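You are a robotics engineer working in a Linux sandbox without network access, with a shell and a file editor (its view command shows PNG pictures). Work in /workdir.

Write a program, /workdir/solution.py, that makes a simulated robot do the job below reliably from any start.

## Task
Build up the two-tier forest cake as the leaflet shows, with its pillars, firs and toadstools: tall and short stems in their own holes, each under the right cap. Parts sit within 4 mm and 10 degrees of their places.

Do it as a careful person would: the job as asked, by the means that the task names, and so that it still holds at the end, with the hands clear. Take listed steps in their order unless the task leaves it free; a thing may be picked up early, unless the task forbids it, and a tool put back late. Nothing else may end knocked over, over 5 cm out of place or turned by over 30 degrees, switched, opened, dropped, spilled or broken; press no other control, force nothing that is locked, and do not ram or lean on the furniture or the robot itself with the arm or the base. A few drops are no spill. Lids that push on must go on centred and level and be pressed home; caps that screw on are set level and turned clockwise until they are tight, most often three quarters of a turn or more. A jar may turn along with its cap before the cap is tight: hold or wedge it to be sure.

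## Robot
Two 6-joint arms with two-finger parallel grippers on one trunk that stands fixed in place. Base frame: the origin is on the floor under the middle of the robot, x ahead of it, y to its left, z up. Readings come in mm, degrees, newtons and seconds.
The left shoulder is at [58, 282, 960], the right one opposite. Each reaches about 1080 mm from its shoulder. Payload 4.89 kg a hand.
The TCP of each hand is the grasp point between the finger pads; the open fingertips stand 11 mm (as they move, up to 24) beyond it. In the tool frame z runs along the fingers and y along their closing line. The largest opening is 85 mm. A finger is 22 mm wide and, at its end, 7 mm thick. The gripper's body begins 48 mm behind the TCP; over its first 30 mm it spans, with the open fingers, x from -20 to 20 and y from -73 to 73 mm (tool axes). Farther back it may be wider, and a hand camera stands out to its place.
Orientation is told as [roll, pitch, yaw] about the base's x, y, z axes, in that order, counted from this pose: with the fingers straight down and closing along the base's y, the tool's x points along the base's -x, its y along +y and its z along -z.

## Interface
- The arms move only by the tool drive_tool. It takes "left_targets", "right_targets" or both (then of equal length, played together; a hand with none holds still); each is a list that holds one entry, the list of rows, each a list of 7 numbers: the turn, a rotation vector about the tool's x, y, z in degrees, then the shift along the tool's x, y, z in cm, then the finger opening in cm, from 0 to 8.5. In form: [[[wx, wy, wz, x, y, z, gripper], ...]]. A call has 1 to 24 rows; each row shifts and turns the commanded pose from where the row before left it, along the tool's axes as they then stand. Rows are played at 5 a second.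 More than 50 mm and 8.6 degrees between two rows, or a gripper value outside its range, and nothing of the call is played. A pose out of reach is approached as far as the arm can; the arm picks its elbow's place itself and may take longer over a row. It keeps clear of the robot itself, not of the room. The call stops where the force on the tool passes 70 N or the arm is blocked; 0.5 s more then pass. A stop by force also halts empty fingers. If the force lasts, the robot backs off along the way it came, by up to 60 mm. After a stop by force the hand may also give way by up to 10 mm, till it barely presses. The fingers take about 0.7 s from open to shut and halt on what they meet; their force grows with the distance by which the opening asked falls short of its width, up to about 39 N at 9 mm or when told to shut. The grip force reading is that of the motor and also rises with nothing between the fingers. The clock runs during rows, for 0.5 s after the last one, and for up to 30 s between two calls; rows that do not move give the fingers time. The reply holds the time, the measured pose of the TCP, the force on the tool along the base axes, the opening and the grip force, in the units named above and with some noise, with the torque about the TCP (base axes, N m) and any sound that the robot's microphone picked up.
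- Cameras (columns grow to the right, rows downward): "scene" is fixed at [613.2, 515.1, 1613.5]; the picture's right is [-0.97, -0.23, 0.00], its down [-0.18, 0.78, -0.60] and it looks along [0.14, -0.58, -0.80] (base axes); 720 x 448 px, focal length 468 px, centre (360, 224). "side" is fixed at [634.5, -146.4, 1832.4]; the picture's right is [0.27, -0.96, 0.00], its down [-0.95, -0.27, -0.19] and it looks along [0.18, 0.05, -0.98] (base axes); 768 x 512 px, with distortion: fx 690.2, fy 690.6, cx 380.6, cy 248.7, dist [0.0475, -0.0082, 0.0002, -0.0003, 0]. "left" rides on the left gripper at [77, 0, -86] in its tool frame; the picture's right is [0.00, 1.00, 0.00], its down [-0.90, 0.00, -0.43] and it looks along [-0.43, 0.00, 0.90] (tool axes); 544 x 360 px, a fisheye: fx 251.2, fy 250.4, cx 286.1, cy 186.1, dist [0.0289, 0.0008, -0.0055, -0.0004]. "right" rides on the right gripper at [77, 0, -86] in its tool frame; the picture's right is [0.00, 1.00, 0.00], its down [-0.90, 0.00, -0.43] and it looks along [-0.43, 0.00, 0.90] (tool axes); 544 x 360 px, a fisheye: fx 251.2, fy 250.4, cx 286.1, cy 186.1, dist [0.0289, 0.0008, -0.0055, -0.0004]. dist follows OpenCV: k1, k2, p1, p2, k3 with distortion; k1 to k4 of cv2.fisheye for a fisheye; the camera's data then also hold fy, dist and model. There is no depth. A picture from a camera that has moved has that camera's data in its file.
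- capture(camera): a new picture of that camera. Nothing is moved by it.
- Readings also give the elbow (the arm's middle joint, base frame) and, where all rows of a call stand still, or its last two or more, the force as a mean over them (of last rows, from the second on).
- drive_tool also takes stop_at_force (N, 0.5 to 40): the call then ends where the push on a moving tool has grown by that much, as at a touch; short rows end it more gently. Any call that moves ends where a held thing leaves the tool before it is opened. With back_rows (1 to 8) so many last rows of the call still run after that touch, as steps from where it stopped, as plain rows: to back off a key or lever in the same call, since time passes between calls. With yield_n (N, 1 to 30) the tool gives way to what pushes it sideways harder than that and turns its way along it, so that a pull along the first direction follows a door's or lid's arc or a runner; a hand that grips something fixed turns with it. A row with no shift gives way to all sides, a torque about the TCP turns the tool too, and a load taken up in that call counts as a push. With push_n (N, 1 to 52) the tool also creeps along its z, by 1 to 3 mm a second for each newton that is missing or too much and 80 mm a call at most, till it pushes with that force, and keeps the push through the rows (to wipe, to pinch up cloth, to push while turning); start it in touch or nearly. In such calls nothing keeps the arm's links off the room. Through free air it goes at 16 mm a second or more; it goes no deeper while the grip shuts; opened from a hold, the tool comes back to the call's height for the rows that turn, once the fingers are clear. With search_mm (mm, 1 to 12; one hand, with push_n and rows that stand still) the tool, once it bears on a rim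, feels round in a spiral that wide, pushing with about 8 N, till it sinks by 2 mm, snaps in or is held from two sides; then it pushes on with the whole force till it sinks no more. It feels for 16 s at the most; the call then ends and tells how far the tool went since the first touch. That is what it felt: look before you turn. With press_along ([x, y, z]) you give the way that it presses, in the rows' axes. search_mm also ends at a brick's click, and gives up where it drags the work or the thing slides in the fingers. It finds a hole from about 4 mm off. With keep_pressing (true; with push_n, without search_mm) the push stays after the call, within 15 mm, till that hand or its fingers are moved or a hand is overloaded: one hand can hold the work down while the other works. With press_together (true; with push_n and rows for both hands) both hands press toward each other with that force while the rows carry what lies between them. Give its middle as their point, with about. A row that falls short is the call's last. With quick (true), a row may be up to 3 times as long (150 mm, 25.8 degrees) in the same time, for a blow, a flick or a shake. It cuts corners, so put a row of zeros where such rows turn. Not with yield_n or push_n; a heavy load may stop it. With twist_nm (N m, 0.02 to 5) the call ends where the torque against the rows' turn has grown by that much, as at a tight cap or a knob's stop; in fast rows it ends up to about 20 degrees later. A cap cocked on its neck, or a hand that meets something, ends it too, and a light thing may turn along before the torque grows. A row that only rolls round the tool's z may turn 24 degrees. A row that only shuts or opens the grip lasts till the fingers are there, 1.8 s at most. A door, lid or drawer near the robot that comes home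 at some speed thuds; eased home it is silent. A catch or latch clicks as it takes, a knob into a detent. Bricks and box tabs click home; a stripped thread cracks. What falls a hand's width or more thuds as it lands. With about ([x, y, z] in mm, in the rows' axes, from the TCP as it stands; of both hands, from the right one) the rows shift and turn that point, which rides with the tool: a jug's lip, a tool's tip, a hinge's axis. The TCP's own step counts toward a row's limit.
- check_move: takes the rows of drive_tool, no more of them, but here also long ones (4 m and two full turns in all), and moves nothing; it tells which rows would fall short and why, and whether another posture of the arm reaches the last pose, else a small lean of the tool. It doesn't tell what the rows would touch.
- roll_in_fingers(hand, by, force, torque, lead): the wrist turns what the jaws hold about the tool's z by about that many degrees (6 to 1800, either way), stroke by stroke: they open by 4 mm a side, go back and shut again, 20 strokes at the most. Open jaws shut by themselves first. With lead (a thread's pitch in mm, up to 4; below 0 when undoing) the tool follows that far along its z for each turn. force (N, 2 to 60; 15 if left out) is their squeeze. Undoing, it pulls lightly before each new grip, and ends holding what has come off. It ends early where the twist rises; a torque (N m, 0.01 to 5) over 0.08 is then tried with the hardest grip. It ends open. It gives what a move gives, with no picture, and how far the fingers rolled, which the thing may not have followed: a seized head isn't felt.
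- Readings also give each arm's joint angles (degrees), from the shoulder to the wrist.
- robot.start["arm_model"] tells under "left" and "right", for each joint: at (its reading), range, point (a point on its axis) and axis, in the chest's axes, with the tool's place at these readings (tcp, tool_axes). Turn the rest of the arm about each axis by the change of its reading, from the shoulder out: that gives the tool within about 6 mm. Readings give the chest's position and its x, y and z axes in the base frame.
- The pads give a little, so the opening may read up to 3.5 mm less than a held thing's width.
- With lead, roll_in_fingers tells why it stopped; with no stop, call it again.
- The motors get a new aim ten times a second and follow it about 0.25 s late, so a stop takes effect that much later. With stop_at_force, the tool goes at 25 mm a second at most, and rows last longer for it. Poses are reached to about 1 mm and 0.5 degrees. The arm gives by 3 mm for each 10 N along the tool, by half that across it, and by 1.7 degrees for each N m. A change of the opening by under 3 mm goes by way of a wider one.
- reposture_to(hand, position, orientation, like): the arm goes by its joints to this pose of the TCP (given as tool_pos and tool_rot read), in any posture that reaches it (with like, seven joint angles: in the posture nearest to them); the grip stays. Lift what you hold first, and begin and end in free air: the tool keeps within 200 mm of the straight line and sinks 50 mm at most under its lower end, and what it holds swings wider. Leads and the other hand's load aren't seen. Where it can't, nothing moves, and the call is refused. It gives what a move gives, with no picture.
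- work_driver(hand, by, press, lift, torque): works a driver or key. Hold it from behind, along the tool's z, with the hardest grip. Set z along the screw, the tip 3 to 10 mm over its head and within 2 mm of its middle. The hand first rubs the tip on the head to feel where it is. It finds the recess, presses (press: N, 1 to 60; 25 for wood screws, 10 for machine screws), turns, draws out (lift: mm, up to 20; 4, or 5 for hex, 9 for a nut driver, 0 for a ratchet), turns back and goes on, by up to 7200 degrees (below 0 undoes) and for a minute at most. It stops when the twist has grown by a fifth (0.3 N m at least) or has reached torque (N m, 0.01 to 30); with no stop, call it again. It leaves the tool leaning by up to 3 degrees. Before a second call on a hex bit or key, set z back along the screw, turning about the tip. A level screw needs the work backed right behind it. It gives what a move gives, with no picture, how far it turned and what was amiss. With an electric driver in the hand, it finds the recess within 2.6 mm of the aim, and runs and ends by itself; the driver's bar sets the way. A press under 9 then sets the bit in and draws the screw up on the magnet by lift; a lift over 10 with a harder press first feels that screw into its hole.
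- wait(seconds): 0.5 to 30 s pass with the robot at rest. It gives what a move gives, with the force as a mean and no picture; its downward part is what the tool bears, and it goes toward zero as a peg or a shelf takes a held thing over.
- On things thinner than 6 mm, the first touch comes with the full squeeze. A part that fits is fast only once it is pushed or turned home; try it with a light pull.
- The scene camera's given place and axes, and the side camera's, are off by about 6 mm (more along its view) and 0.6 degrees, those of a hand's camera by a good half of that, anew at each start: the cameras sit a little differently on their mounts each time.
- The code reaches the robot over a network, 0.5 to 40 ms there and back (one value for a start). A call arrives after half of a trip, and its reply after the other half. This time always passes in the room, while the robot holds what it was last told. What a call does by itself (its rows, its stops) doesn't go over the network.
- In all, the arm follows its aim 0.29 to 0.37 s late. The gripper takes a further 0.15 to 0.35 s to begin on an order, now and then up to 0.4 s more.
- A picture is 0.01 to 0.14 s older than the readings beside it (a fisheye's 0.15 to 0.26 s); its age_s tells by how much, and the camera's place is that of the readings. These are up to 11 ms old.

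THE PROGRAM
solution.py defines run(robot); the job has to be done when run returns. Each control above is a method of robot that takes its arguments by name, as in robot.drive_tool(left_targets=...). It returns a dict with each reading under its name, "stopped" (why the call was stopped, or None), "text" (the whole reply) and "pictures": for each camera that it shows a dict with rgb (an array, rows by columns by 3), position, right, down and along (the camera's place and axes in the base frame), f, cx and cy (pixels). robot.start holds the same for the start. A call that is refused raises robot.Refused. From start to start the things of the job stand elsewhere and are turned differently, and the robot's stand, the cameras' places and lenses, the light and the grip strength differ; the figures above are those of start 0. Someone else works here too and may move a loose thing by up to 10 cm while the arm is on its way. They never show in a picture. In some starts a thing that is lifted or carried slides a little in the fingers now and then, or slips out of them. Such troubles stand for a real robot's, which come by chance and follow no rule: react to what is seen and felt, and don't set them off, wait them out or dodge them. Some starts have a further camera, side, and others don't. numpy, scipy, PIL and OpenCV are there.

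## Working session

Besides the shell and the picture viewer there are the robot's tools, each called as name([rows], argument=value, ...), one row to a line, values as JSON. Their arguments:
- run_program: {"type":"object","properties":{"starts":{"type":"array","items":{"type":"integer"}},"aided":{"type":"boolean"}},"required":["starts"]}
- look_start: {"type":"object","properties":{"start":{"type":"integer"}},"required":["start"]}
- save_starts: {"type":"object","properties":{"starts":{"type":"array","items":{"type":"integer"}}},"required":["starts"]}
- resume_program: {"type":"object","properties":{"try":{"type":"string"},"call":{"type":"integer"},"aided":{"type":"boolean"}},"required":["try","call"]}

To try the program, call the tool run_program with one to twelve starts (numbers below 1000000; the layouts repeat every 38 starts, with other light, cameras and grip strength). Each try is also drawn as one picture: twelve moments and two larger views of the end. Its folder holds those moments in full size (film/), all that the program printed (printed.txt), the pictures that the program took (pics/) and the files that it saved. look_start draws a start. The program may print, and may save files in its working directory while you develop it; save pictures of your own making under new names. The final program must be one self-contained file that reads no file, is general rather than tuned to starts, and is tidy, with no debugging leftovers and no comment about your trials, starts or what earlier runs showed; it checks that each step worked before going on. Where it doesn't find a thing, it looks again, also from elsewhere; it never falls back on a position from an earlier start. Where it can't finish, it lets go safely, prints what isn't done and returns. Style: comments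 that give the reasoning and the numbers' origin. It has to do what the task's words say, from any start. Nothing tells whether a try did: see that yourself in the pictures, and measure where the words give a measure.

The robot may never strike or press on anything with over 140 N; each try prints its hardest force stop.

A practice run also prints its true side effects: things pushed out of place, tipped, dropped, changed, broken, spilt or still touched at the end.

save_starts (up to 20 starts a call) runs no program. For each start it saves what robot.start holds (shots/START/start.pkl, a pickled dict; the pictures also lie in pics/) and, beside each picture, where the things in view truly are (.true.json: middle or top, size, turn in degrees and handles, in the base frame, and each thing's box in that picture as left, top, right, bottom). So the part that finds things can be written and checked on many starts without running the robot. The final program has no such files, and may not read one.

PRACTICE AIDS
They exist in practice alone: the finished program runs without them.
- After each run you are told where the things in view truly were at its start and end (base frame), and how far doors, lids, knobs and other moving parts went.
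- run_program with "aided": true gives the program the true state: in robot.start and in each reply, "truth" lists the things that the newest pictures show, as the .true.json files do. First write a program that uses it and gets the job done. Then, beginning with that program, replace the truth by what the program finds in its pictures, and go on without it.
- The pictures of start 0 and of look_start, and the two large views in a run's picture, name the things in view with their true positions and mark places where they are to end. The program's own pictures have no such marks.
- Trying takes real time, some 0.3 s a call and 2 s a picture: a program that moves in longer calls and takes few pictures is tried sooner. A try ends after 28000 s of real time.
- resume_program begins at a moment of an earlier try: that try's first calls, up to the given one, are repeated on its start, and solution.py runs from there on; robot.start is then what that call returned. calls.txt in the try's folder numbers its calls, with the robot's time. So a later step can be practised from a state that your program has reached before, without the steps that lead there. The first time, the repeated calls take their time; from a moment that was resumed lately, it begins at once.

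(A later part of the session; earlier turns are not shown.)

```bash
cd /workdir; ls; ls runs | tail -20; wc -l src/*; cat dev/log.sh
```

```text
dev
pics
runs
shots
solution.py
src
src_v1
src_v2
start0
v
009_start15
009_start19
009_start26
009_start32
009_start37
009_start6
010_start2
010_start22
010_start6
011_start0
011_start26
011_start34
011_start37
013_start41
014_start39
014_start60
014_start63
014_start66
014_start73
014_start79
   313 src/p1_base.py
   182 src/p2_arm.py
   217 src/p3_view.py
   271 src/p4_bench.py
   312 src/p5_find.py
   100 src/p6_plan.py
   592 src/p7_job.py
  1987 total
#!/bin/bash
# short log: only what is unusual
grep -v '^$' /workdir/runs/$1/printed.txt | awk '
/PICK/{pick=$0;shown=0;next}
/  got |  gauge |  lower |  left /{buf=buf "\n" $0; if($0~/  left /&&$0!~/LOOSE/){n=split(buf,a,"\n"); if(n>5||full){print pick buf} buf="";pick=""} ; next}
{if(pick!=""||buf!=""){print pick buf;pick="";buf=""} print}' full=$2 | sed 's/  */ /g' | cut -c1-${3:-150}
```

```bash
cd /workdir; cat src/p1_base* src/p2_arm*
```

```text
"""Builds the two-tier forest cake of the leaflet.

Both hand cameras are first calibrated on the holes of the cake.  Then every part goes the same way:
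it is found, a grip is planned that has room at both ends of the trip, it is picked up, its seat in
the fingers is measured with both hand cameras, it is lowered into its place by touch, and it is
looked at there.  Lengths are in mm, angles in degrees, places in the robot's base frame.
"""
import collections
import functools
import itertools

import cv2
import numpy as np
from scipy.ndimage import gaussian_filter1d, map_coordinates, maximum_filter1d
from scipy.optimize import least_squares
from scipy.spatial import cKDTree
from scipy.spatial.transform import Rotation, Slerp

# ---------------------------------------------------------------------------------------------
# The kit.  Sizes were measured in rectified close-up pictures and by touch.
# ---------------------------------------------------------------------------------------------
UP = np.array([0.0, 0.0, 1.0])
TABLE = 740.0
BOARD_TOP, BOARD_RADIUS = TABLE + 15.8, 150.0
CAKE_TOP, CAKE_RADIUS = TABLE + 80.9, 102.0
RACK_TOP = TABLE + 28.0
TRAYS = {"rack": ((100.0, 100.0), RACK_TOP), "slate": ((95.0, 65.0), TABLE + 8.0)}     # half sizes, top
PEG = 12.0                  # length of the peg under a stem, a fir or the tier
PIN = 8.0                   # length of the pin on a stem, which a cap takes in
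PILLAR_DEPTH = 63.0         # how far a pillar sinks into the cake
SMALL_HOLE, WIDE_HOLE = 4.6, 8.8    # radii
SQUARE = 28.0 * np.array([[1, 1, 0], [1, -1, 0], [-1, 1, 0], [-1, -1, 0.0]])      # of the pillars, and of the tier's pegs


def dome(radius, height):
    """Outline of a cap; all three kinds are this one shape, scaled."""
    return np.array([(0, 0.935), (0.1, 0.975), (0.3, 1), (0.47, 0.99), (0.67, 0.89), (0.89, 0.58), (0.96, 0.3), (1, 0.02)]) * (height, radius)


# Every part is round: its outline as (height over its foot, radius).
PEG_OUTLINE = [(0, 2.0), (3.5, 3.8), (PEG, 3.9)]
OUTLINE = {kind: np.array(rows, float) for kind, rows in {
    "pillar": [(0, 7.8), (115, 7.8)],
    "short": PEG_OUTLINE + [(12.01, 7.3), (18, 7.7), (34, 6.2), (34.01, 4), (39, 4), (42, 2.2)],
    "tall": PEG_OUTLINE + [(12.01, 8.2), (17.5, 8.8), (57, 6.3), (57.01, 4), (62, 4), (65, 2.2)],
    "fir": PEG_OUTLINE + [(12.01, 6.5), (24.5, 6), (24.51, 14.4), (31.4, 14.5), (43.4, 10.3), (43.41, 12.4),
                          (58.3, 6.5), (58.31, 8.9), (78.7, 0.5)],
    "red": dome(20.8, 20.7),
    "yellow": dome(15.5, 22.0),
    "brown": dome(17.5, 20.3),
    "cake": [(0, BOARD_RADIUS), (BOARD_TOP - TABLE, BOARD_RADIUS), (BOARD_TOP - TABLE + 0.01, CAKE_RADIUS),
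             (CAKE_TOP - TABLE, CAKE_RADIUS)],
    "tier": [(12.5, 62.8), (15.5, 62.8), (15.51, 48.3), (57.8, 47.7), (57.81, 7.8), (94, 7.8), (94.01, 4), (99, 4), (102, 2.2)],
    "peg": PEG_OUTLINE,     # under the tier
}.items()}
CAPS = ("red", "yellow", "brown")


def polar(radius, angle, z):
    return np.array([radius * np.cos(np.radians(angle)), radius * np.sin(np.radians(angle)), z])


class Seat:
    """The place of one part: its foot in the cake's frame, how deep it goes in, and the seats it rests on."""

    def __init__(self, kind, mouth, bases=()):
        self.kind, self.mouth, self.bases = kind, np.array(mouth, float), bases
        self.depth = PILLAR_DEPTH if kind == "pillar" else PIN if kind in CAPS else PEG
        self.foot = self.mouth - self.depth * UP

    def capped(self, colour):
        return Seat(colour, self.foot + OUTLINE[self.kind][-1, 0] * UP, [self])


# The leaflet's steps 2 to 7, with the places of its view from above (x to the right, y toward the
# pillars).  Within a step, a place that the others would wall in comes first.
PILLARS = [Seat("pillar", corner + [0, 30, CAKE_TOP]) for corner in SQUARE]
STEMS = [Seat("short", polar(128, 230, BOARD_TOP)),
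         Seat("short", polar(81, 248, CAKE_TOP)), Seat("short", polar(81, 292, CAKE_TOP)),
         Seat("tall", polar(81, 204, CAKE_TOP)), Seat("tall", polar(81, 336, CAKE_TOP))]
FIRS = [Seat("fir", polar(128, angle, BOARD_TOP)) for angle in (162, 194, 322, 358)]
TIER = Seat("tier", [0, 30, PILLARS[0].foot[2] + OUTLINE["pillar"][-1, 0]], PILLARS)
STEPS = [PILLARS, STEMS, [stem.capped(colour) for stem, colour in zip(STEMS, ("brown", "yellow", "brown", "red", "yellow"))],
         FIRS, [TIER], [TIER.capped("red")]]
SEATS = [seat for step in STEPS for seat in step]
STOCK = collections.Counter(seat.kind for seat in SEATS)
RACK_MOUTHS = np.array([(x, y, RACK_TOP) for x in (-75, -25, 25, 75) for y in (-75, -25, 25, 75)])


def hole_radius(kind):
    return WIDE_HOLE if kind == "pillar" else SMALL_HOLE


def rack_depth(kind):
    return 24.0 if kind == "pillar" else PEG


CAKE_HOLES = [(seat.mouth, hole_radius(seat.kind)) for seat in PILLARS + STEMS + FIRS]


class Trouble(Exception):
    """A step did not work out; the message says what was seen or felt."""


class Stuck(Exception):
    """The job cannot be finished."""


# ---------------------------------------------------------------------------------------------
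# Geometry
# ---------------------------------------------------------------------------------------------
def norm(v):
    return np.linalg.norm(v, axis=-1)


def unit(v):
    return v / (norm(v)[..., None] + 1e-12)


def dot(a, b):
    return np.sum(a * b, axis=-1)


def turn(vector):
    """Matrix of a rotation vector (or of many)."""
    return Rotation.from_rotvec(np.array(vector, float), degrees=True).as_matrix()


def turn_vector(matrix):
    return Rotation.from_matrix(matrix).as_rotvec(degrees=True)


def angle_between(a, b):
    return np.degrees(np.arctan2(norm(np.cross(a, b)), dot(a, b)))


def swing(a, b):
    """The least rotation that takes direction a to direction b."""
    return turn(unit(np.cross(a, b)) * angle_between(a, b))


def across(axis):
    """Two directions at right angles to an axis and to each other."""
    first = unit(np.cross(axis, UP if abs(axis[2]) < 0.9 else [1.0, 0.0, 0.0]))
    return first, np.cross(axis, first)


def heading(angle):
    angle = np.radians(angle)
    return np.stack([np.cos(angle), np.sin(angle), 0 * angle], -1)


def bearing(v):
    return np.degrees(np.arctan2(v[..., 1], v[..., 0]))


def wrap(angle, period=360.0):
    return (angle + period / 2) % period - period / 2


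def tool_axes(roll, pitch, yaw):
    """The tool's axes (columns) for an orientation as the robot tells it."""
    angles = np.stack(np.broadcast_arrays(roll, pitch, yaw), -1).astype(float)
    return Rotation.from_euler("xyz", angles, degrees=True).as_matrix() @ np.diag([-1.0, 1.0, -1.0])


def combinations(*ranges):
    """Every combination of the ranges' values, as one flat array for each range."""
    return [grid.ravel().astype(float) for grid in np.meshgrid(*ranges, indexing="ij")]


def on_table(pose, points):
    """Base-frame places of points of a flat-lying body whose pose is (x, y, yaw)."""
    return np.asarray(points, float) @ turn(UP * pose[2]).T + [pose[0], pose[1], 0.0]


def boxes_block(boxes, origin, axes, eye, points):
    """Which lines from an eye to points pass through boxes (x0, x1, y0, y1, z0, z1) of some frame."""
    start, way = (eye - origin) @ axes, (points - eye) @ axes + 1e-9
    crossings = (boxes.reshape(-1, 3, 2) - start[:, None]) / way[:, None, :, None]
    first, last = crossings.min(axis=3).max(axis=2), crossings.max(axis=3).min(axis=2)
    return np.any(np.maximum(first, 0.0) < np.minimum(last, 1.0), axis=1)


class Part:
    """A round part: the middle of its foot, and its axis from foot to top."""

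    def __init__(self, kind, foot, axis=UP):
        self.kind, self.foot, self.axis = kind, np.array(foot, float), np.array(axis, float)
        self.outline = OUTLINE[kind]
        self.length = self.outline[-1, 0]
        self.score = 0.0    # how well the pictures bore this pose out, 0 to 1

    def at(self, height):
        return self.foot + np.multiply.outer(height, self.axis)

    def radius(self, height):
        return np.interp(height, *self.outline.T, left=-1.0, right=-1.0)

    def moved(self, rotation, shift):
        return Part(self.kind, rotation @ self.foot + shift, rotation @ self.axis)

    def rings(self, spacing=4.0, count=12):
        """Rings of points all over the surface."""
        heights = np.union1d(self.outline[:, 0], np.arange(self.outline[0, 0], self.length, spacing))
        spokes = heading(np.arange(count) * 360.0 / count)[:, :2] @ np.array(across(self.axis))
        return self.at(heights)[:, None] + self.radius(heights)[:, None, None] * spokes

    def blocks(self, eye, points):
        """Which lines from an eye to points pass through the part.  Each stretch of the outline is a
        cone, inside which a quadratic in the line's parameter is negative."""
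        start, way = eye - self.foot, points - eye
        height, rise = start @ self.axis, (way @ self.axis)[:, None] + 1e-9
        start, way = start - height * self.axis, way - rise * self.axis
        heights, radii = self.outline.T
        slope = np.diff(radii) / np.diff(heights)
        crossings = (heights - height) / rise
        first = np.maximum(np.minimum(crossings[:, :-1], crossings[:, 1:]), 0.0)
        last = np.minimum(np.maximum(crossings[:, :-1], crossings[:, 1:]), 1.0)
        radius, growth = radii[:-1] + slope * (height - heights[:-1]), slope * rise
        a, b = dot(way, way)[:, None] - growth ** 2, (way @ start)[:, None] - radius * growth
        t = np.stack([first, last, np.clip(-b / (a + 1e-12), first, last)])
        return np.any(((a * t + 2 * b) * t + start @ start < radius ** 2) & (first < last), axis=(0, 2))

    def edges(self, eye, spacing=2.0):
        """Points on the edges that an eye sees of the part, and the edges' directions."""
        height = (eye - self.foot) @ self.axis
        toward = eye - self.at(height)
        front = unit(toward + 1e-6 * across(self.axis)[0])
        side = np.cross(self.axis, front)
        closed = np.vstack([[self.outline[0, 0], 0], self.outline, [self.length, 0]])
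        runs = np.diff(closed, axis=0)
        lengths, slants = norm(runs), unit(runs)
        facing = slants[:, ::-1] * [-1, 1]      # each stretch's normal, along the axis and outward

        # On the flanks, where the surface runs along the line of sight.
        stretch = np.repeat(np.arange(len(runs)), np.round(lengths / spacing).astype(int))
        share = (np.arange(len(stretch)) - np.searchsorted(stretch, stretch) + 0.5) / np.bincount(stretch)[stretch]
        flank = closed[stretch] + share[:, None] * runs[stretch]
        cosine = dot(flank - [height, 0], facing[stretch]) / (facing[stretch, 1] * norm(toward) + 1e-9)
        keep = np.tile(np.flatnonzero(abs(cosine) < 1), 2)
        flank_angle = np.arccos(cosine[keep]) * np.repeat([1, -1], len(keep) // 2)

        # On the rims: all round where they are sharp, else where only one of their faces is seen.
        counts = np.ceil(2 * np.pi * self.outline[:, 1] / spacing).astype(int)
        rim = np.repeat(np.arange(len(counts)), counts)
        rim_angle = 2 * np.pi * (np.arange(len(rim)) - np.searchsorted(rim, rim)) / counts[rim]
        sight = np.stack([height + 0 * rim, norm(toward) * np.cos(rim_angle)], -1) - self.outline[rim]
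        lower, upper = facing[rim], facing[rim + 1]
        edge = (dot(lower, upper) < 0.7) | (dot(sight, lower) * dot(sight, upper) < 0)

        angle = np.r_[flank_angle, rim_angle[edge]][:, None]
        spokes = np.cos(angle) * front + np.sin(angle) * side
        points, normals = (v[:, :1] * self.axis + v[:, 1:] * spokes for v in (
            np.vstack([flank[keep], self.outline[rim[edge]]]), np.vstack([facing[stretch[keep]], unit(lower + upper)[edge]])))
        directions = np.cross(self.axis, spokes)
        directions[:len(keep)] = np.cross(normals, directions)[:len(keep)]
        seen = ~self.blocks(eye, self.foot + points + 0.3 * normals)
        return self.foot + points[seen], directions[seen]

    def overlaps(self, other):
        mine, theirs = (np.linspace(part.outline[0, 0], part.length, 12) for part in (self, other))
        return np.any(norm(self.at(mine)[:, None] - other.at(theirs)) < 0.6 * (self.radius(mine)[:, None] + other.radius(theirs)))

    @property
    def middle(self):
        return self.at(self.length / 2)

    @property
    def lean(self):
        return angle_between(self.axis, UP)


class Tier(Part):
    """The small tier once its pegs are known.  A side of their square runs along spoke."""

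    def __init__(self, foot, axis, spoke):
        super().__init__("tier", foot, axis)
        self.spoke = unit(spoke - dot(spoke, axis) * axis)

    def moved(self, rotation, shift):
        return Tier(rotation @ self.foot + shift, rotation @ self.axis, rotation @ self.spoke)

    def edges(self, eye, spacing=6.0):
        """The pegs' edges get many more points than their length, since only they show the turn."""
        feet = self.foot + SQUARE[:, :2] @ [self.spoke, np.cross(self.axis, self.spoke)]
        points, directions = map(np.vstack, zip(*[Part("peg", foot, self.axis).edges(eye, 0.8) for foot in feet]))
        seen = ~self.blocks(eye, points - 0.3 * self.axis)
        return [np.vstack(pair) for pair in zip(super().edges(eye, spacing), (points[seen], directions[seen]))]


class Tray:
    """The rack or the slate: a flat box on the table."""

    def __init__(self, kind, pose):
        self.kind, self.pose = kind, np.array(pose, float)
        self.half, self.top = TRAYS[kind]
        self.middle, self.axis = np.array([*self.pose[:2], self.top]), UP
        self.score = 0.0

    def moved(self, rotation, shift):
        return Tray(self.kind, [*(rotation @ self.middle + shift)[:2], self.pose[2] + bearing(rotation[:, 0])])

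    def blocks(self, eye, points):
        box = np.r_[np.outer(self.half, [-1, 1]).ravel(), TABLE - self.top, -0.5]
        return boxes_block(box, self.middle, turn(UP * self.pose[2]), eye, points)

    def edges(self, eye, spacing=6.0):
        """Points on the rim of its top, and the rim's direction."""
        corners = on_table(self.pose, [[x * self.half[0], y * self.half[1], self.top]
                                       for x, y in ((1, 1), (-1, 1), (-1, -1), (1, -1), (1, 1))])
        sides = [np.linspace(a, b, int(norm(b - a) / spacing)) for a, b in zip(corners, corners[1:])]
        return np.vstack([side[1:-1] for side in sides]), unit(np.vstack([side[2:] - side[1:-1] for side in sides]))
# ---------------------------------------------------------------------------------------------
# The arms
# ---------------------------------------------------------------------------------------------
FULL_OPENING = 85.0
PAD_HALF = 11.0
CAMERA = np.array([77.0, 0.0, -86.0])   # in the tool frame
CAMERA_AXES = turn([0.0, -25.6, 0.0]) @ turn([0.0, 0.0, 90.0])     # its right, down and along
LINK_RADIUS = 50.0


def fingertip(opening):
    """How far the fingertips stand beyond the TCP: they swing on links of 57 mm."""
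    return 24.3 - 57.0 + np.sqrt(57.0 ** 2 - (opening / 2 - 5.0) ** 2)


def hand_boxes(opening):
    """The hand as boxes (x0, x1, y0, y1, z0, z1) in the tool frame, from its outline as the other
    hand's camera sees it.  The first four are the fingers."""
    tip, inner = fingertip(opening), opening / 2
    finger = [(11, inner, inner + 7, tip - 9, tip), (11, inner, inner + 14, tip - 42, tip - 9),
              (14, inner, inner + 32, tip - 56, tip - 42), (19, inner - 4, min(inner + 44, 76), tip - 75, tip - 56)]
    boxes = [(-x, x, *sorted((side * y0, side * y1)), z0, z1) for x, y0, y1, z0, z1 in finger for side in (1, -1)]
    return np.array(boxes + [(-20, 20, -74, 74, -100, min(tip - 75, -50)),   # palm and knuckles
                             (-38, 38, -38, 38, -200, -100),                 # body
                             (38, 101, -17, 17, -125, -84),                  # camera and its bracket
                             (-55, -33, -18, 18, -130, -84)], float)         # box on the body's back


def box_points(box, spacing):
    """Points on a box's faces."""
    ranges = [np.linspace(low, high, int(np.ceil((high - low) / spacing)) + 1) for low, high in box.reshape(3, 2)]
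    points = np.stack(combinations(*ranges), -1)
    return points[np.any((points == box[::2]) | (points == box[1::2]), axis=1)]


@functools.lru_cache(maxsize=None)
def hand_points(opening):
    """Points on the fingers (which may come close to a surface below them), and on the rest."""
    boxes = hand_boxes(opening)
    return (np.vstack([box_points(box, 7.5) for box in boxes[:4]]),
            np.vstack([box_points(box, 20.0 if k == 9 else 13.0) for k, box in enumerate(boxes[4:], 4)]))


class Arm:
    """One arm: its kinematics, its newest readings and its plain moves."""

    def __init__(self, robot, side):
        self.robot, self.side = robot, side
        self.sign = 1.0 if side == "left" else -1.0
        model = robot.start["arm_model"][side]
        point, axis = np.array(model["point"]), np.array(model["axis"])
        self.base = point[0] + robot.start["chest position"]
        self.limits = np.delete(np.array(model["range"]), 2, axis=0)    # the third entry is no joint

        def in_plane(a, b):
            return norm(np.cross(a - b, axis[1]))

        self.upper, self.fore = in_plane(point[3], point[1]), in_plane(point[4], point[3])
        self.offset = abs(dot(point[5] - point[0], axis[1]))
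        self.wrist = abs(dot(point[6] - point[5], axis[5]))
        self.hand = abs(dot(model["tcp"] - point[5], axis[6]))
        self.mount = np.zeros(6)    # the camera's shift and turn from its given place, in its own axes
        self.tint = None            # the table's colour as the camera shows it
        self.setbacks = collections.Counter()   # how often each style of grip has come to nothing
        self.held = None            # the part in the fingers, in the tool frame
        self.origin = None          # where that was taken from
        self.taken = None           # and in which tool pose
        self.read(robot.start)
        self.grip = min(self.opening, FULL_OPENING)

    def read(self, reply):
        self.p = np.array(reply[self.side + "_tool_pos"], float)
        self.R = tool_axes(*reply[self.side + "_tool_rot"])
        self.force = np.array(reply[self.side + "_force"], float)
        self.opening = reply[self.side + "_opening"]

    def joints(self, p, R):
        """Joint angles for tool poses (elbow up, as the arm stands), and the degrees that are left
        to the nearest joint's end; these are negative for a pose out of reach."""
        z = R[..., 2]
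        wrist = p - self.hand * z - self.base
        swivel = bearing(wrist) + self.sign * np.degrees(np.arcsin(np.minimum(self.offset / norm(wrist[..., :2]), 1)))
        ahead, sideways = heading(swivel), heading(swivel + 90)
        link = unit(np.cross(z, sideways))
        end = wrist - self.wrist * link
        out, height = dot(end, ahead), end[..., 2]
        cosine = (out ** 2 + height ** 2 - self.upper ** 2 - self.fore ** 2) / (2 * self.upper * self.fore)
        bend = np.arccos(np.clip(cosine, -1, 1))
        lift = np.arctan2(out, height) - np.arctan2(self.fore * np.sin(bend), self.upper + self.fore * np.cos(bend))
        pitch = lift + bend + np.pi / 2 - np.arctan2(dot(link, ahead), link[..., 2])
        lean = np.pi / 2 + self.sign * np.arcsin(np.clip(dot(z, sideways), -1, 1))
        roll = -self.sign * np.arctan2(dot(np.cross(-link, R[..., 0]), z), dot(-link, R[..., 0]))
        q = np.stack([-self.sign * swivel, *np.degrees([lift, bend, pitch, lean, roll])], -1)
        slack = np.minimum(q - self.limits[:, 0], self.limits[:, 1] - q)
        # A nearly straight elbow gains hardly any reach, so its last degrees count for little.
        slack[..., 2] -= 10.0
        return q, slack.min(axis=-1)

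    def chain(self, q):
        """For joint angles: the TCP, the tool's axes, and points along the arm's links."""
        swivel = -self.sign * q[..., 0]
        ahead, sideways = heading(swivel), heading(swivel + 90)

        def direction(angle):
            angle = np.radians(angle)[..., None]
            return np.sin(angle) * ahead + np.cos(angle) * UP

        elbow = self.base + self.upper * direction(q[..., 1])
        end = elbow + self.fore * direction(q[..., 1] + q[..., 2])
        slant = q[..., 1] + q[..., 2] - q[..., 3] + 90
        link = direction(slant)
        inner = end - self.sign * self.offset * sideways
        wrist = inner + self.wrist * link
        lean, roll = np.radians(q[..., 4:5] - 90), -self.sign * np.radians(q[..., 5:6])
        z = np.cos(lean) * direction(slant + 90) + self.sign * np.sin(lean) * sideways
        x = -np.cos(roll) * link - np.sin(roll) * np.cross(z, link)
        p = wrist + self.hand * z
        corners = [elbow, end, inner, wrist, p - 200 * z]
        links = [a + (b - a) * t for a, b, count in zip(corners, corners[1:], (8, 3, 2, 2))
                 for t in np.arange(1, count + 1) / count]
        return p, np.stack([x, np.cross(z, x), z], -1), np.stack(links, -2)

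    def body(self, p, R, opening):
        """For tool poses: points on the fingers, and on the rest of the hand and the arm."""
        fingers, rest = (points @ np.swapaxes(R, -1, -2) + p[..., None, :] for points in hand_points(round(opening)))
        links = self.chain(self.joints(p, R)[0])[2]
        shell = links[..., None, :] + LINK_RADIUS * np.vstack([np.eye(3), -np.eye(3)])
        return fingers, np.concatenate([rest, shell.reshape(*links.shape[:-2], -1, 3)], axis=-2)

    def load(self):
        """The held part, in the base frame."""
        return self.held.moved(self.R, self.p)

    def hold(self, part):
        self.held = part.moved(self.R.T, -self.R.T @ self.p)

    def follow(self, poses, rest=0, **options):
        """Plays tool poses, one row each, then rows that stand still.  Rows are steps, and they are
        counted from the measured pose, so that no error adds up.  Returns why it stopped, or None."""
        rows, p, R = [], self.p, self.R
        for goal, axes in poses:
            rows.append([*turn_vector(R.T @ axes), *(R.T @ (goal - p) / 10), self.grip / 10])
            p, R = goal, axes
        rows = np.array(rows + [[0, 0, 0, 0, 0, 0, self.grip / 10]] * rest).tolist()
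        for first in range(0, len(rows), 24):
            try:
                reply = self.robot.drive_tool(**{self.side + "_targets": [rows[first:first + 24]]}, **options)
            except self.robot.Refused as refusal:
                raise Trouble(f"a move was refused: {refusal}") from refusal
            self.read(reply)
            if reply["stopped"]:
                return reply["stopped"]
        return None

    def move(self, p, R=None, step=40.0, rest=0, **options):
        """Moves in a straight line."""
        R = self.R if R is None else R
        spin = turn_vector(R @ self.R.T)
        count = int(max(norm(p - self.p) / step, norm(spin) / 7.5)) + 1
        return self.follow([(self.p + (p - self.p) * t, turn(spin * t) @ self.R)
                            for t in np.arange(1, count + 1) / count], rest, **options)

    def settle(self, p, R, within=0.45, tries=4):
        """The joints stick by about a millimetre: asks for the rest of the way till the pose is met."""
        for _ in range(tries):
            if norm(p - self.p) < within and norm(turn_vector(R @ self.R.T)) < 0.3:
                break
            self.move(p, R)

        """Opens or shuts; the fingers begin up to 0.75 s late and need up to 0.7 s."""
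        self.grip = float(np.clip(opening, 0.0, FULL_OPENING))
        self.follow([], rest=4)

    def look(self):
        """A picture from this hand.  It is up to 0.26 s old, so the arm first stands still."""
        self.follow([], rest=1)
        view = View(self.robot.capture(camera=self.side)["pictures"][self.side], self.mount, self.tint)
        view.hide_hand(self)
        return view
```

```bash
cd /workdir; cat src/p3_view* src/p4_bench*
```

```text
# ---------------------------------------------------------------------------------------------
# Pictures
# ---------------------------------------------------------------------------------------------
# Colours as brightness, green over red and green over blue (logarithms, counted from the table's
# colour), and how far each strays with the shade; read off the parts in close-up pictures.
COLOURS = {name: np.array(rows) for name, rows in {
    "board": [(-0.29, 0.25, 0.32), (0.6, 0.08, 0.10)],
    "rack": [(-0.22, -0.14, 0.07), (0.4, 0.05, 0.07)],
    "slate": [(-0.57, 0.11, -0.22), (0.4, 0.06, 0.06)],
    "fir": [(-0.79, 0.34, 0.11), (0.4, 0.12, 0.09)],
    "red": [(-0.20, -0.47, -0.16), (0.5, 0.20, 0.10)],
    "yellow": [(-0.10, -0.07, 0.41), (0.5, 0.08, 0.14)],
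    "brown": [(-0.33, -0.165, -0.03), (0.35, 0.06, 0.07)],
    "cream": [(0.0, 0.03, -0.02), (0.6, 0.08, 0.12)],       # the table, and the flank of an upright stem
    "white": [(0.2, 0.08, -0.13), (0.5, 0.09, 0.11)],       # the same flank when it faces the light
}.items()}


class View:
    """A picture with its camera."""

    def __init__(self, picture, mount=np.zeros(6), tint=None):
        self.picture = picture
        self.tint = tint    # the table's colour as this camera shows it
        self.rgb = picture["rgb"].astype(np.float32)
        self.grey = self.rgb.mean(axis=2)
        # Logarithms make an edge as strong in shadow as in light; the 12 keeps the grain of black down.
        self.log = np.log(cv2.GaussianBlur(self.rgb, (0, 0), 0.7) + 12.0)
        self.free = np.ones(self.grey.shape, np.uint8)      # 1 where the picture shows the scene
        if picture.get("model") == "fisheye":
            rows, columns = np.indices(self.grey.shape)
            self.free[np.hypot(columns - picture["cx"], rows - picture["cy"]) > 1.1 * picture["f"]] = 0
        left, _, right = np.linalg.svd(np.stack([picture[k] for k in ("right", "down", "along")], 1))
        self.given_axes = left @ right
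        self.remount(mount)
        self.hands = []     # (boxes, place, axes) of the hands, which may hide things
        self.load = None    # and a part that one of them holds
        self.maps = {}

    def retint(self, tint):
        self.tint, self.maps = tint, {}

    def remount(self, mount):
        self.eye = self.picture["position"] + self.given_axes @ mount[:3]
        self.axes = self.given_axes @ turn(mount[3:])

    def project(self, points):
        """Pixel (column, row) of base-frame points."""
        camera = self.picture
        x, y, z = np.moveaxis((points - self.eye) @ self.axes, -1, 0)
        if camera.get("model") == "fisheye":
            radius = np.hypot(x, y) + 1e-9
            angle = np.arctan2(radius, z)
            scale = angle * np.polyval([*camera["dist"][::-1], 1.0], np.minimum(angle, 1.5) ** 2) / radius
        else:
            scale = 1 / np.maximum(z, 1.0)
            if "dist" in camera:    # the tangential terms stay far below a pixel
                scale = scale * np.polyval([*camera["dist"][1::-1], 1.0], np.minimum((x * x + y * y) * scale ** 2, 2))
        return np.stack([camera["cx"] + camera["f"] * x * scale,
                         camera["cy"] + camera.get("fy", camera["f"]) * y * scale], -1)

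    @staticmethod
    def sample(image, pixels):
        """Values of an image at pixels of any array shape; 0 outside it."""
        flat = pixels.reshape(-1, 2).astype(np.float32)
        padded = np.pad(flat, ((0, -len(flat) % 1024 or 1024), (0, 0))).reshape(-1, 1024, 2)    # remap wants a picture
        values = cv2.remap(image, padded, None, cv2.INTER_LINEAR)
        return values.reshape(-1, *image.shape[2:])[:len(flat)].reshape(pixels.shape[:-1] + image.shape[2:])

    def shows(self, pixels):
        return self.sample(self.free, pixels) > 0

    def likeness(self, name):
        """How well each pixel fits a colour, 0 to 1.  The cream parts are hardly told from the table
        by their colour, but what faces upward on them is whiter: "spot" marks such small patches."""
        if name not in self.maps:
            if name == "spot":
                raised = cv2.morphologyEx(self.log[..., 2], cv2.MORPH_TOPHAT, (disc(11, 1, 11) > 0.5).astype(np.uint8))
                bluer = (self.log[..., 2] - self.log[..., 0]) - np.float32(self.tint[2] - self.tint[0])
                self.maps[name] = np.clip(raised / 0.2 - 0.15, 0, 1) * np.clip(bluer / 0.08 - 0.9, 0, 1)
            else:
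                colour = (self.log - self.tint) @ np.array([[1 / 3, -1, 0], [1 / 3, 1, 1], [1 / 3, 0, -1]])
                mean, spread = COLOURS[name]
                self.maps[name] = np.exp(-0.5 * np.sum(((colour - mean) / spread) ** 2, axis=2)).astype(np.float32)
        return self.maps[name]

    def edge_field(self):
        """Each pixel's edge as a vector at twice its normal's angle, so that dark-to-light and
        light-to-dark count alike.  Faint edges reach nearly the same length, 1, as strong ones."""
        gx, gy = (cv2.Sobel(self.log, -1, *order, scale=1 / 8) for order in ((1, 0), (0, 1)))
        field = np.stack([dot(gx, gx) - dot(gy, gy), 2 * dot(gx, gy)], -1)
        strength = norm(field)
        floor = 4 * np.percentile(strength[self.free > 0], 30) + 1e-4       # keeps the grain down
        return (field / (cv2.dilate(strength, np.ones((3, 3), np.uint8)) + floor)[..., None]).astype(np.float32)

    def behind_hands(self, points):
        hidden = [boxes_block(boxes + np.array([-1, 1] * 3), p, R, self.eye, points) for boxes, p, R in self.hands]
        return np.any(hidden + ([self.load.blocks(self.eye, points)] if self.load else []), axis=0)

    def hide_hand(self, arm):
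        """Marks where a hand covers the picture."""
        for box in hand_boxes(arm.opening)[:9 if norm(arm.p - self.eye) < 125 else None]:
            points = box_points(box + 0.7 * np.array([-1, 1] * 3), 20.0) @ arm.R.T + arm.p
            points = points[(points - self.eye) @ self.axes[:, 2] > 5]
            if len(points) > 2:
                cv2.fillConvexPoly(self.free, cv2.convexHull(self.project(points).round().astype(np.int32)), 0)

    def flat(self, image, middle, half, size):
        """An image laid out on the level plane round a point, at size mm a cell (rows along x, columns
        along y), and where that is in sight."""
        x, y = [np.arange(-round(h / size), round(h / size) + 1) * size for h in np.broadcast_to(half, 2)]
        pixels = self.project(middle + np.stack(np.broadcast_arrays(x[:, None], y, 0.0), -1))
        return self.sample(image, pixels), self.shows(pixels)


def disc(radius, size, half):
    """A square of cells, half mm to each side, that holds 1 within a radius and 0 outside it."""
    steps = np.arange(-round(half / size), round(half / size) + 1) * size
    return np.clip((radius - np.hypot(steps[:, None], steps)) / size + 0.5, 0, 1).astype(np.float32)


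def hole_map(view, middle, half, radius, size):
    """How much each cell of the plane round a point looks like the middle of a dark hole, -1 to 1."""
    rim = round((radius + 3.0) / size) * size
    image, seen = view.flat(view.log.mean(axis=2), middle, round(half / size) * size + rim, size)
    template = 1 - disc(radius, size, rim)
    match = cv2.matchTemplate(image, template, cv2.TM_CCOEFF_NORMED)
    whole = cv2.matchTemplate(seen.astype(np.float32), np.ones_like(template), cv2.TM_CCORR) > 0.9 * template.size
    return np.where(whole, match, 0.0)


def find_hole(view, mouth, radius, search):
    """The middle of a hole's mouth within search mm of where it is expected, or None."""
    if unit(view.eye - mouth)[2] < 0.35:    # seen so flat that it is a slit
        return None
    match = hole_map(view, mouth, search, radius, 0.5)
    if match.max() < 0.7:
        return None
    mouth = mouth + [*(np.array(np.unravel_index(match.argmax(), match.shape)) - len(match) // 2) * 0.5, 0.0]
    # The rim is where it gets brighter fastest along each spoke; a circle is laid through that.
    spokes, steps = heading(np.arange(32) * 360 / 32), np.arange(radius - 2.2, radius + 2.2, 0.1)
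    pixels = view.project(mouth + spokes[:, None] * steps[:, None])
    profiles = map_coordinates(view.grey, [pixels[..., 1], pixels[..., 0]], order=3, prefilter=False, mode="nearest")
    rim = steps[gaussian_filter1d(profiles, 3, axis=1, order=1, mode="nearest").argmax(axis=1)]
    fit = least_squares(lambda c: spokes[:, :2] @ c[:2] + c[2] - rim, [0, 0, radius], loss="cauchy", f_scale=0.2)
    if np.median(abs(fit.fun)) > 0.3 or abs(fit.x[2] - radius) > 0.8:
        return None
    return mouth + [*fit.x[:2], 0.0]


def match_holes(views, holes, middle, search, yaws):
    """The pose (x, y, yaw) near middle at which a pattern of holes fits the views best, and how well."""
    extent = np.ceil(max(norm(mouth[:2]) for mouth, _ in holes)) + 1
    maps = {(z, radius): np.max([hole_map(view, np.array([*middle[:2], z]), extent + search, radius, 1.0)
                                 for view in views], axis=0).clip(0) ** 2
            for z, radius in {(mouth[2], radius) for mouth, radius in holes}}
    width, best = 2 * int(search) + 1, (-1.0, None)
    for yaw in yaws:
        total = 0
        for mouth, radius in holes:
            x, y = (on_table((0, 0, yaw), mouth)[:2] + extent).round().astype(int)
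            total = total + maps[mouth[2], radius][x:x + width, y:y + width] / len(holes)
        if total.max() > best[0]:
            shift = np.array(np.unravel_index(total.argmax(), total.shape)) - int(search)
            best = (total.max(), np.array([*(middle[:2] + shift), yaw]))
    return best[1], best[0]


def sight_holes(view, pose, holes, search):
    """Those of a body's holes that a view shows: their places on the body, and where they are seen."""
    found = [(mouth, find_hole(view, on_table(pose, mouth), radius, search)) for mouth, radius in holes]
    found = [pair for pair in found if pair[1] is not None]
    return np.array([pair[0] for pair in found]).reshape(-1, 3), np.array([pair[1] for pair in found]).reshape(-1, 3)


def fit_pose(pose, mouths, seen):
    """Moves a body's pose so that its holes lie where they were seen; the old pose counts a little,
    which settles what a single hole leaves open."""
    def misfit(x):
        return np.r_[(on_table(x, mouths) - seen)[:, :2].ravel(), 0.03 * (x - pose) * [1, 1, 3]]

    fit = least_squares(misfit, pose, loss="soft_l1", f_scale=0.4)
    return fit.x, norm(on_table(fit.x, mouths) - seen)


def calibrate(cake, shots):
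    """Fits the cake's pose and the mounts of the hand cameras to the holes seen in shots, a list of
    (arm, view).  Returns the pose, and the typical misfit in pixels."""
    arms = list(dict.fromkeys(arm for arm, _ in shots))
    for search in (9.0, 3.0):
        sightings = []
        for arm, view in shots:
            view.remount(arm.mount)
            mouths, seen = sight_holes(view, cake, CAKE_HOLES, search)
            sightings.append((arms.index(arm), view, mouths, view.project(seen)))
        count = sum(len(mouths) for _, _, mouths, _ in sightings)
        if count < 3 * len(shots):
            raise Trouble("too few of the cake's holes are in sight")

        def misfit(x):
            mounts, errors = x[3:].reshape(-1, 6), []
            for index, view, mouths, pixels in sightings:
                view.remount(mounts[index])
                errors.append((view.project(on_table(x[:3], mouths)) - pixels).ravel())
            # A mount is off by about 2 mm across its view, 5 along it and 0.25 degrees; a hole is seen to 0.4 pixels.
            return np.concatenate(errors + [(0.4 * mounts / [2, 2, 5, 0.25, 0.25, 0.25]).ravel()])

        fit = least_squares(misfit, np.concatenate([cake] + [arm.mount for arm in arms]), loss="soft_l1", f_scale=0.6)
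        cake = fit.x[:3]
        for arm, mount in zip(arms, fit.x[3:].reshape(-1, 6)):
            arm.mount = mount
    for arm, view in shots:
        view.remount(arm.mount)
    return cake, np.median(abs(fit.fun[:2 * count]))


# ---------------------------------------------------------------------------------------------
# What stands on the table
# ---------------------------------------------------------------------------------------------
CELL = 1.5
CORNER = np.array([450.0, -900.0])      # of the grid of heights, which covers what the arms reach
GRID = np.stack(np.indices((640, 1200)), -1) * CELL + CORNER
MARGINS = (1.5, 3.0, 4.5, 7.5, 12.0, 18.0)


def cells(points):
    index = ((points[..., :2] - CORNER) / CELL + 0.5).astype(np.int32)
    return index[..., 0].clip(0, GRID.shape[0] - 1), index[..., 1].clip(0, GRID.shape[1] - 1)


class Relief:
    """The height of everything on the table, widened by each of the margins.  The hand comes and
    goes straight up and down, so a pose is free if all of the hand is above the relief."""

    def __init__(self, heights):
        self.levels = []
        for step in np.diff(MARGINS, prepend=0.0):
            heights = cv2.dilate(heights, (disc(step, CELL, step) > 0.2).astype(np.uint8))
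            self.levels.append(heights)

    def room(self, fingers, rest):
        """How much room the hand has, from 0 (none) to 4.  The fingers, whose place is known best, get
        by with the smaller margins, and with none under their tips."""
        at_fingers, at_rest = cells(fingers), cells(rest)
        return sum(np.all(fingers[..., 2] > self.levels[k][at_fingers], axis=-1)
                   & np.all(rest[..., 2] > self.levels[k + 2][at_rest] + MARGINS[k + 2], axis=-1) for k in range(4))

    def lift(self, points):
        """How far points have to rise to clear everything by the widest margin."""
        return np.max(self.levels[-1][cells(points)] + MARGINS[-1] - points[..., 2], axis=-1)


class Bench:
    """The things of the job, as far as they have been found."""

    def __init__(self):
        self.cake = None        # its pose: x, y, yaw
        self.trays = {}         # by kind
        self.loose = []         # parts that are still to be built in
        self.built = {}         # the others, by their seat
        self.tried = collections.Counter()      # how often a part has been brought to each seat
        self.surveyed = False

    def parts(self, without=()):
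        return [part for part in self.loose + list(self.built.values()) if part not in without]

    def missing(self):
        return STOCK - collections.Counter(part.kind for part in self.parts())

    def open_holes(self):
        return [hole for hole, seat in zip(CAKE_HOLES, PILLARS + STEMS + FIRS) if seat not in self.built]

    def add(self, part):
        """Books a part as built in if it sits in a seat, else as loose.  At a seat's depth it can only be
        in the hole or on the pin, whatever the pictures make of the last millimetres sideways.  What
        comes out the same after a second try is held to the task's own 4 mm and 10 degrees."""
        for seat in SEATS:
            foot = on_table(self.cake, seat.foot)
            aside, (height, lean) = norm((part.foot - foot)[:2]), (2.5, 8.0) if self.tried[seat] < 2 else (4.0, 10.0)
            if seat.kind == part.kind and aside < 8.0 and abs(part.foot[2] - foot[2]) < height and part.lean < lean:
                self.built[seat] = part if aside < 3.0 else Part(part.kind, foot)
                return
        self.loose.append(part)

    def remove(self, part):
        self.loose = [other for other in self.loose if other is not part]
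        self.built = {seat: other for seat, other in self.built.items() if other is not part}

    def move_cake(self, pose):
        """What is built in goes along."""
        rotation = turn(UP * (pose[2] - self.cake[2]))
        shift = np.append(pose[:2], 0) - rotation @ np.append(self.cake[:2], 0)
        self.cake, self.built = pose, {seat: part.moved(rotation, shift) for seat, part in self.built.items()}

    def floor(self, points):
        """The height of the surface that a thing would rest on at these places."""
        x, y = points[..., 0], points[..., 1]
        height = np.full(x.shape, TABLE, np.float32)
        for tray in self.trays.values():
            c, s, _ = heading(tray.pose[2])
            u, v = x - tray.pose[0], y - tray.pose[1]
            height[(abs(c * u + s * v) < tray.half[0]) & (abs(c * v - s * u) < tray.half[1])] = tray.top
        if self.cake is not None:
            distance = np.hypot(x - self.cake[0], y - self.cake[1])
            height[distance < BOARD_RADIUS] = BOARD_TOP
            height[distance < CAKE_RADIUS] = CAKE_TOP
        return height

    def hidden(self, eye, points, without=()):
        """Which points something on the table hides from an eye."""
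        hidden = np.zeros(len(points), bool)
        for part in self.parts(without) + [Part("cake", [*self.cake[:2], TABLE - 0.5])]:
            # Only a part near the lines of sight needs the full test.
            reach = np.hypot(part.length / 2, part.outline[:, 1].max())
            if len(points) and norm(np.cross(unit(points - eye), part.middle - eye)).min() < reach:
                hidden |= part.blocks(eye, points)
        for tray in self.trays.values():
            hidden |= tray.blocks(eye, points)
        return hidden

    def relief(self, without=()):
        heights = self.floor(GRID)
        slices = [np.vstack(pair) for part in self.parts(without) for rings in [part.rings(3.0, 24)]
                  for pair in zip(rings, rings[1:])]
        layer = np.zeros_like(heights)
        for points in sorted(slices, key=lambda points: points[:, 2].max()):
            cv2.fillConvexPoly(layer, cv2.convexHull(np.stack(cells(points)[::-1], -1)), points[:, 2].max())
        heights = np.maximum(heights, layer)
        # Away from the job's things the table has not been looked at closely, so it counts as taken:
        # by boxes and the like, and behind the cake by the leaflet, which leans back and is 280 high.
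        known = heights > TABLE
        for part in without:
            known[cells(part.rings())] = True
        distance = CELL * cv2.distanceTransform((~known).astype(np.uint8), cv2.DIST_L2, 5).clip(0, 1000)
        behind = GRID[..., 0].astype(np.float32) - (self.cake[0] + 185.0 if self.cake is not None else 900.0)
        unknown = np.maximum(np.clip(2 * (distance - 90), 0, 65), np.clip(2 * np.minimum(behind, distance - 15), 0, 280))
        if not self.surveyed:
            unknown = np.maximum(unknown, 120.0)    # as high as a pillar in the rack
        return Relief(np.maximum(heights, TABLE + unknown).astype(np.float32))


# ---------------------------------------------------------------------------------------------
# Getting about
# ---------------------------------------------------------------------------------------------
ARM_GAP = 35.0      # kept between the two arms
SLACK = 4.0         # degrees kept from the joints' ends


class Rig:
    """The two arms over the bench."""

    def __init__(self, robot):
        self.robot = robot
        self.arms = [Arm(robot, "left"), Arm(robot, "right")]
        self.bench = Bench()

    def other(self, arm):
        return self.arms[arm is self.arms[0]]

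    def cloud(self, arm, p, R):
        """Points all over an arm and what it holds."""
        points = list(arm.body(p, R, arm.opening))
        if arm.held:
            points.append(arm.held.rings(8.0, 8).reshape(-1, 3) @ np.swapaxes(R, -1, -2) + p[..., None, :])
        return np.concatenate(points, axis=-2)

    def gap_to_other(self, arm):
        """A function that tells how near points come to the other arm, up to 100 mm.  An arm that holds
        a part is about to go down and up."""
        other = self.other(arm)
        rises = np.array([-40.0, 0.0, 40.0] if other.held else [0.0])
        tree = cKDTree(self.cloud(other, other.p + np.outer(rises, UP), np.array([other.R] * len(rises))).reshape(-1, 3))
        return lambda points: tree.query(points, distance_upper_bound=100.0)[0].min(axis=-1)

    def swept(self, arm, route, p, R):
        """Points all over an arm along a route, and on the way down to its goal."""
        places, axes = route
        return self.cloud(arm, np.vstack([places[::3], np.linspace(places[-1], p, 4)]), np.concatenate([axes[::3], [R] * 4]))[:, ::2]

    def route(self, arm, p, R, relief):
        """Poses that lead from above the arm's pose to above a goal, or None.  The joints turn evenly,
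        so none runs into its end; the hand rises once, as far as it has to, and sinks once."""
        t, ends = np.linspace(0, 1, 90), np.array([arm.p, arm.p, p, p])
        outward = (ends - arm.base) * [1, 1, 0]
        for draw, tuck in ((0, 0), (0, 25), (90, 0), (180, 0), (180, 35)):
            # An outstretched arm cannot rise: it then bends its elbow on the way, or first draws the hand straight in.
            stops = ends - unit(outward) * np.minimum([0, draw, draw, 0], (norm(outward) - 550).clip(0))[:, None]
            q, ticks = arm.joints(stops, np.array([arm.R, arm.R, R, R]))[0], [0, draw / 1000, 1 - draw / 1000, 1]
            q = np.stack([np.interp(t, ticks, angles) for angles in q.T], -1)
            places, axes, _ = arm.chain(q + tuck * np.outer(np.sin(np.pi * t), [0, -0.5, 1, 0.5, 0, 0]))
            heights = np.maximum(places[:, 2] + relief.lift(self.cloud(arm, places, axes)),
                                 np.linspace(arm.p[2], p[2], len(t)))
            heights = maximum_filter1d(heights, 3)
            places[:, 2] = np.minimum(np.maximum.accumulate(heights), np.maximum.accumulate(heights[::-1])[::-1])
            if arm.joints(places, axes)[1].min() > 0:
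                return places, axes
        return None

    def travel(self, arm, p, R, relief=None, descend=True, make_room=True):
        """Takes a hand to a pose, or to the end of the route straight above it."""
        relief = relief or self.bench.relief()
        route = self.route(arm, p, R, relief)
        if route is None:
            raise Trouble(f"the {arm.side} arm finds no way to {p.round()}")
        other = self.other(arm)     # one that holds a part stays; ways are chosen so that it can
        if make_room and not other.held and self.gap_to_other(arm)(self.swept(arm, route, p, R)).min() < 0.8 * ARM_GAP:
            self.park(other, make_room=False)
        places, axes = route
        # Rows of at most 35 mm and 7.5 degrees; the robot rounds corners, which the margins allow for.
        rotations = Rotation.from_matrix(axes)
        turns = np.degrees((rotations[1:] * rotations[:-1].inv()).magnitude())
        clock = np.r_[0, np.cumsum(np.maximum(norm(np.diff(places, axis=0)) / 35, turns / 7.5) + 1e-6)]
        ticks = np.linspace(0, clock[-1], int(clock[-1]) + 2)[1:]
        rows = zip(np.stack([np.interp(ticks, clock, v) for v in places.T], -1), Slerp(clock, rotations)(ticks).as_matrix())
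        stop = (places[0, 2] - arm.p[2] > 2 and arm.move(places[0])) or arm.follow(rows)
        if not stop and descend and norm(arm.p - places[-1]) < 8 and places[-1, 2] - p[2] > 2:
            stop, places = arm.move(p, R), [p]
        if stop or norm(arm.p - places[-1]) > 8:
            arm.move(arm.p + 20 * UP)
            raise Trouble(f"the {arm.side} arm did not get to its goal: {stop or 'it fell short'}")

    def park(self, arm, make_room=True):
        """Takes a hand to its own side, clear of the table and of all that the other arm does."""
        place = np.array([480.0, arm.sign * 520.0, 1050.0])
        if norm(arm.p - place) > 20:
            self.travel(arm, place, tool_axes(0, 0, 0), make_room=make_room)

    def shoot(self, arm):
        """A picture from a hand where it stands, with the hands that may hide things in it."""
        view = arm.look()
        view.hands = [(hand_boxes(a.opening)[:9 if a is arm else None], a.p, a.R) for a in self.arms]
        return view

    def vantage(self, arm, points, cost, distance, without, relief):
        """A tool pose from which the arm's camera sees points, or None.  cost rates the directions from
        the points to the camera; 1 weighs as much as a degree off the ideal direction."""
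        other, target = self.other(arm), points.mean(axis=0)
        # The target shows above the picture's middle, away from the fingers, by the angle "raised".
        azimuth, elevation, twist, stretch, raised = combinations(
            np.arange(0, 360, 15), (-30, -15, 0, 15, 25, 35, 45, 60, 75, 89), np.arange(0, 360, 30), (1.0, 1.25, 1.55), (8, 24))
        outward = heading(azimuth) * np.cos(np.radians(elevation))[:, None] + np.outer(np.sin(np.radians(elevation)), UP)
        right = heading(azimuth + 90)
        aim = np.stack([right, np.cross(right, outward), -outward], -1)
        R = aim @ turn(np.outer(twist, UP)) @ turn(np.outer(raised, [-1, 0, 0])) @ CAMERA_AXES.T
        eyes = target + distance * stretch[:, None] * outward
        p = eyes - R @ CAMERA
        q, slack = arm.joints(p, R)
        costs = (cost(outward) + 60 * (stretch - 1) + 0.06 * abs(q - arm.joints(arm.p, arm.R)[0]).max(axis=1)
                 + 0.5 * np.maximum(angle_between(R[..., 2], -UP) - 60, 0) + (0.1 if other.held else 0.6) * raised)
        gap = self.gap_to_other(arm) if other.held else lambda points: np.full(points.shape[:-2], np.inf)
        least = min(0.8 * ARM_GAP, gap(self.cloud(arm, arm.p, arm.R)) - 8)      # on the way there
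        order = np.flatnonzero(slack > 2 * SLACK)
        order = order[np.argsort(costs[order])]
        best, unseen = (np.inf, None), {}
        for batch in np.array_split(order, len(order) // 100 + 1):
            if not len(batch) or costs[batch[0]] > best[0]:
                break
            clouds = self.cloud(arm, p[batch], R[batch])
            free = relief.lift(clouds) < 0
            free[free] = gap(clouds[free][:, ::7]) > ARM_GAP
            for k, cloud in zip(batch[free], clouds[free]):
                key = tuple(eyes[k].round())
                if key not in unseen:
                    hidden = self.bench.hidden(eyes[k], points, without)
                    unseen[key] = np.mean(hidden | boxes_block(hand_boxes(other.opening), other.p, other.R, eyes[k], points))
                total = costs[k] + 150 * unseen[key]
                if total < best[0] and gap(cloud) > ARM_GAP:
                    route = self.route(arm, p[k], R[k], relief)
                    if route and gap(self.swept(arm, route, p[k], R[k])).min() > least:
                        best = (total, (p[k], R[k]))
        return best[1]

    def observe(self, arms, points, cost, distance=200.0, without=()):
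        """A picture of points from the first of some arms whose camera gets to see them well."""
        relief = self.bench.relief()
        for arm in arms:
            pose = self.vantage(arm, points, cost, distance, without, relief)
            if pose:
                self.travel(arm, *pose, relief)
                return self.shoot(arm)
        raise Trouble(f"no camera gets to see {points.mean(axis=0).round()}")


def looking_from(azimuth, elevation):
    """A cost for Rig.vantage that asks for one direction."""
    ideal = heading(azimuth) * np.cos(np.radians(elevation)) + UP * np.sin(np.radians(elevation))
    return lambda outward: angle_between(outward, ideal)
```

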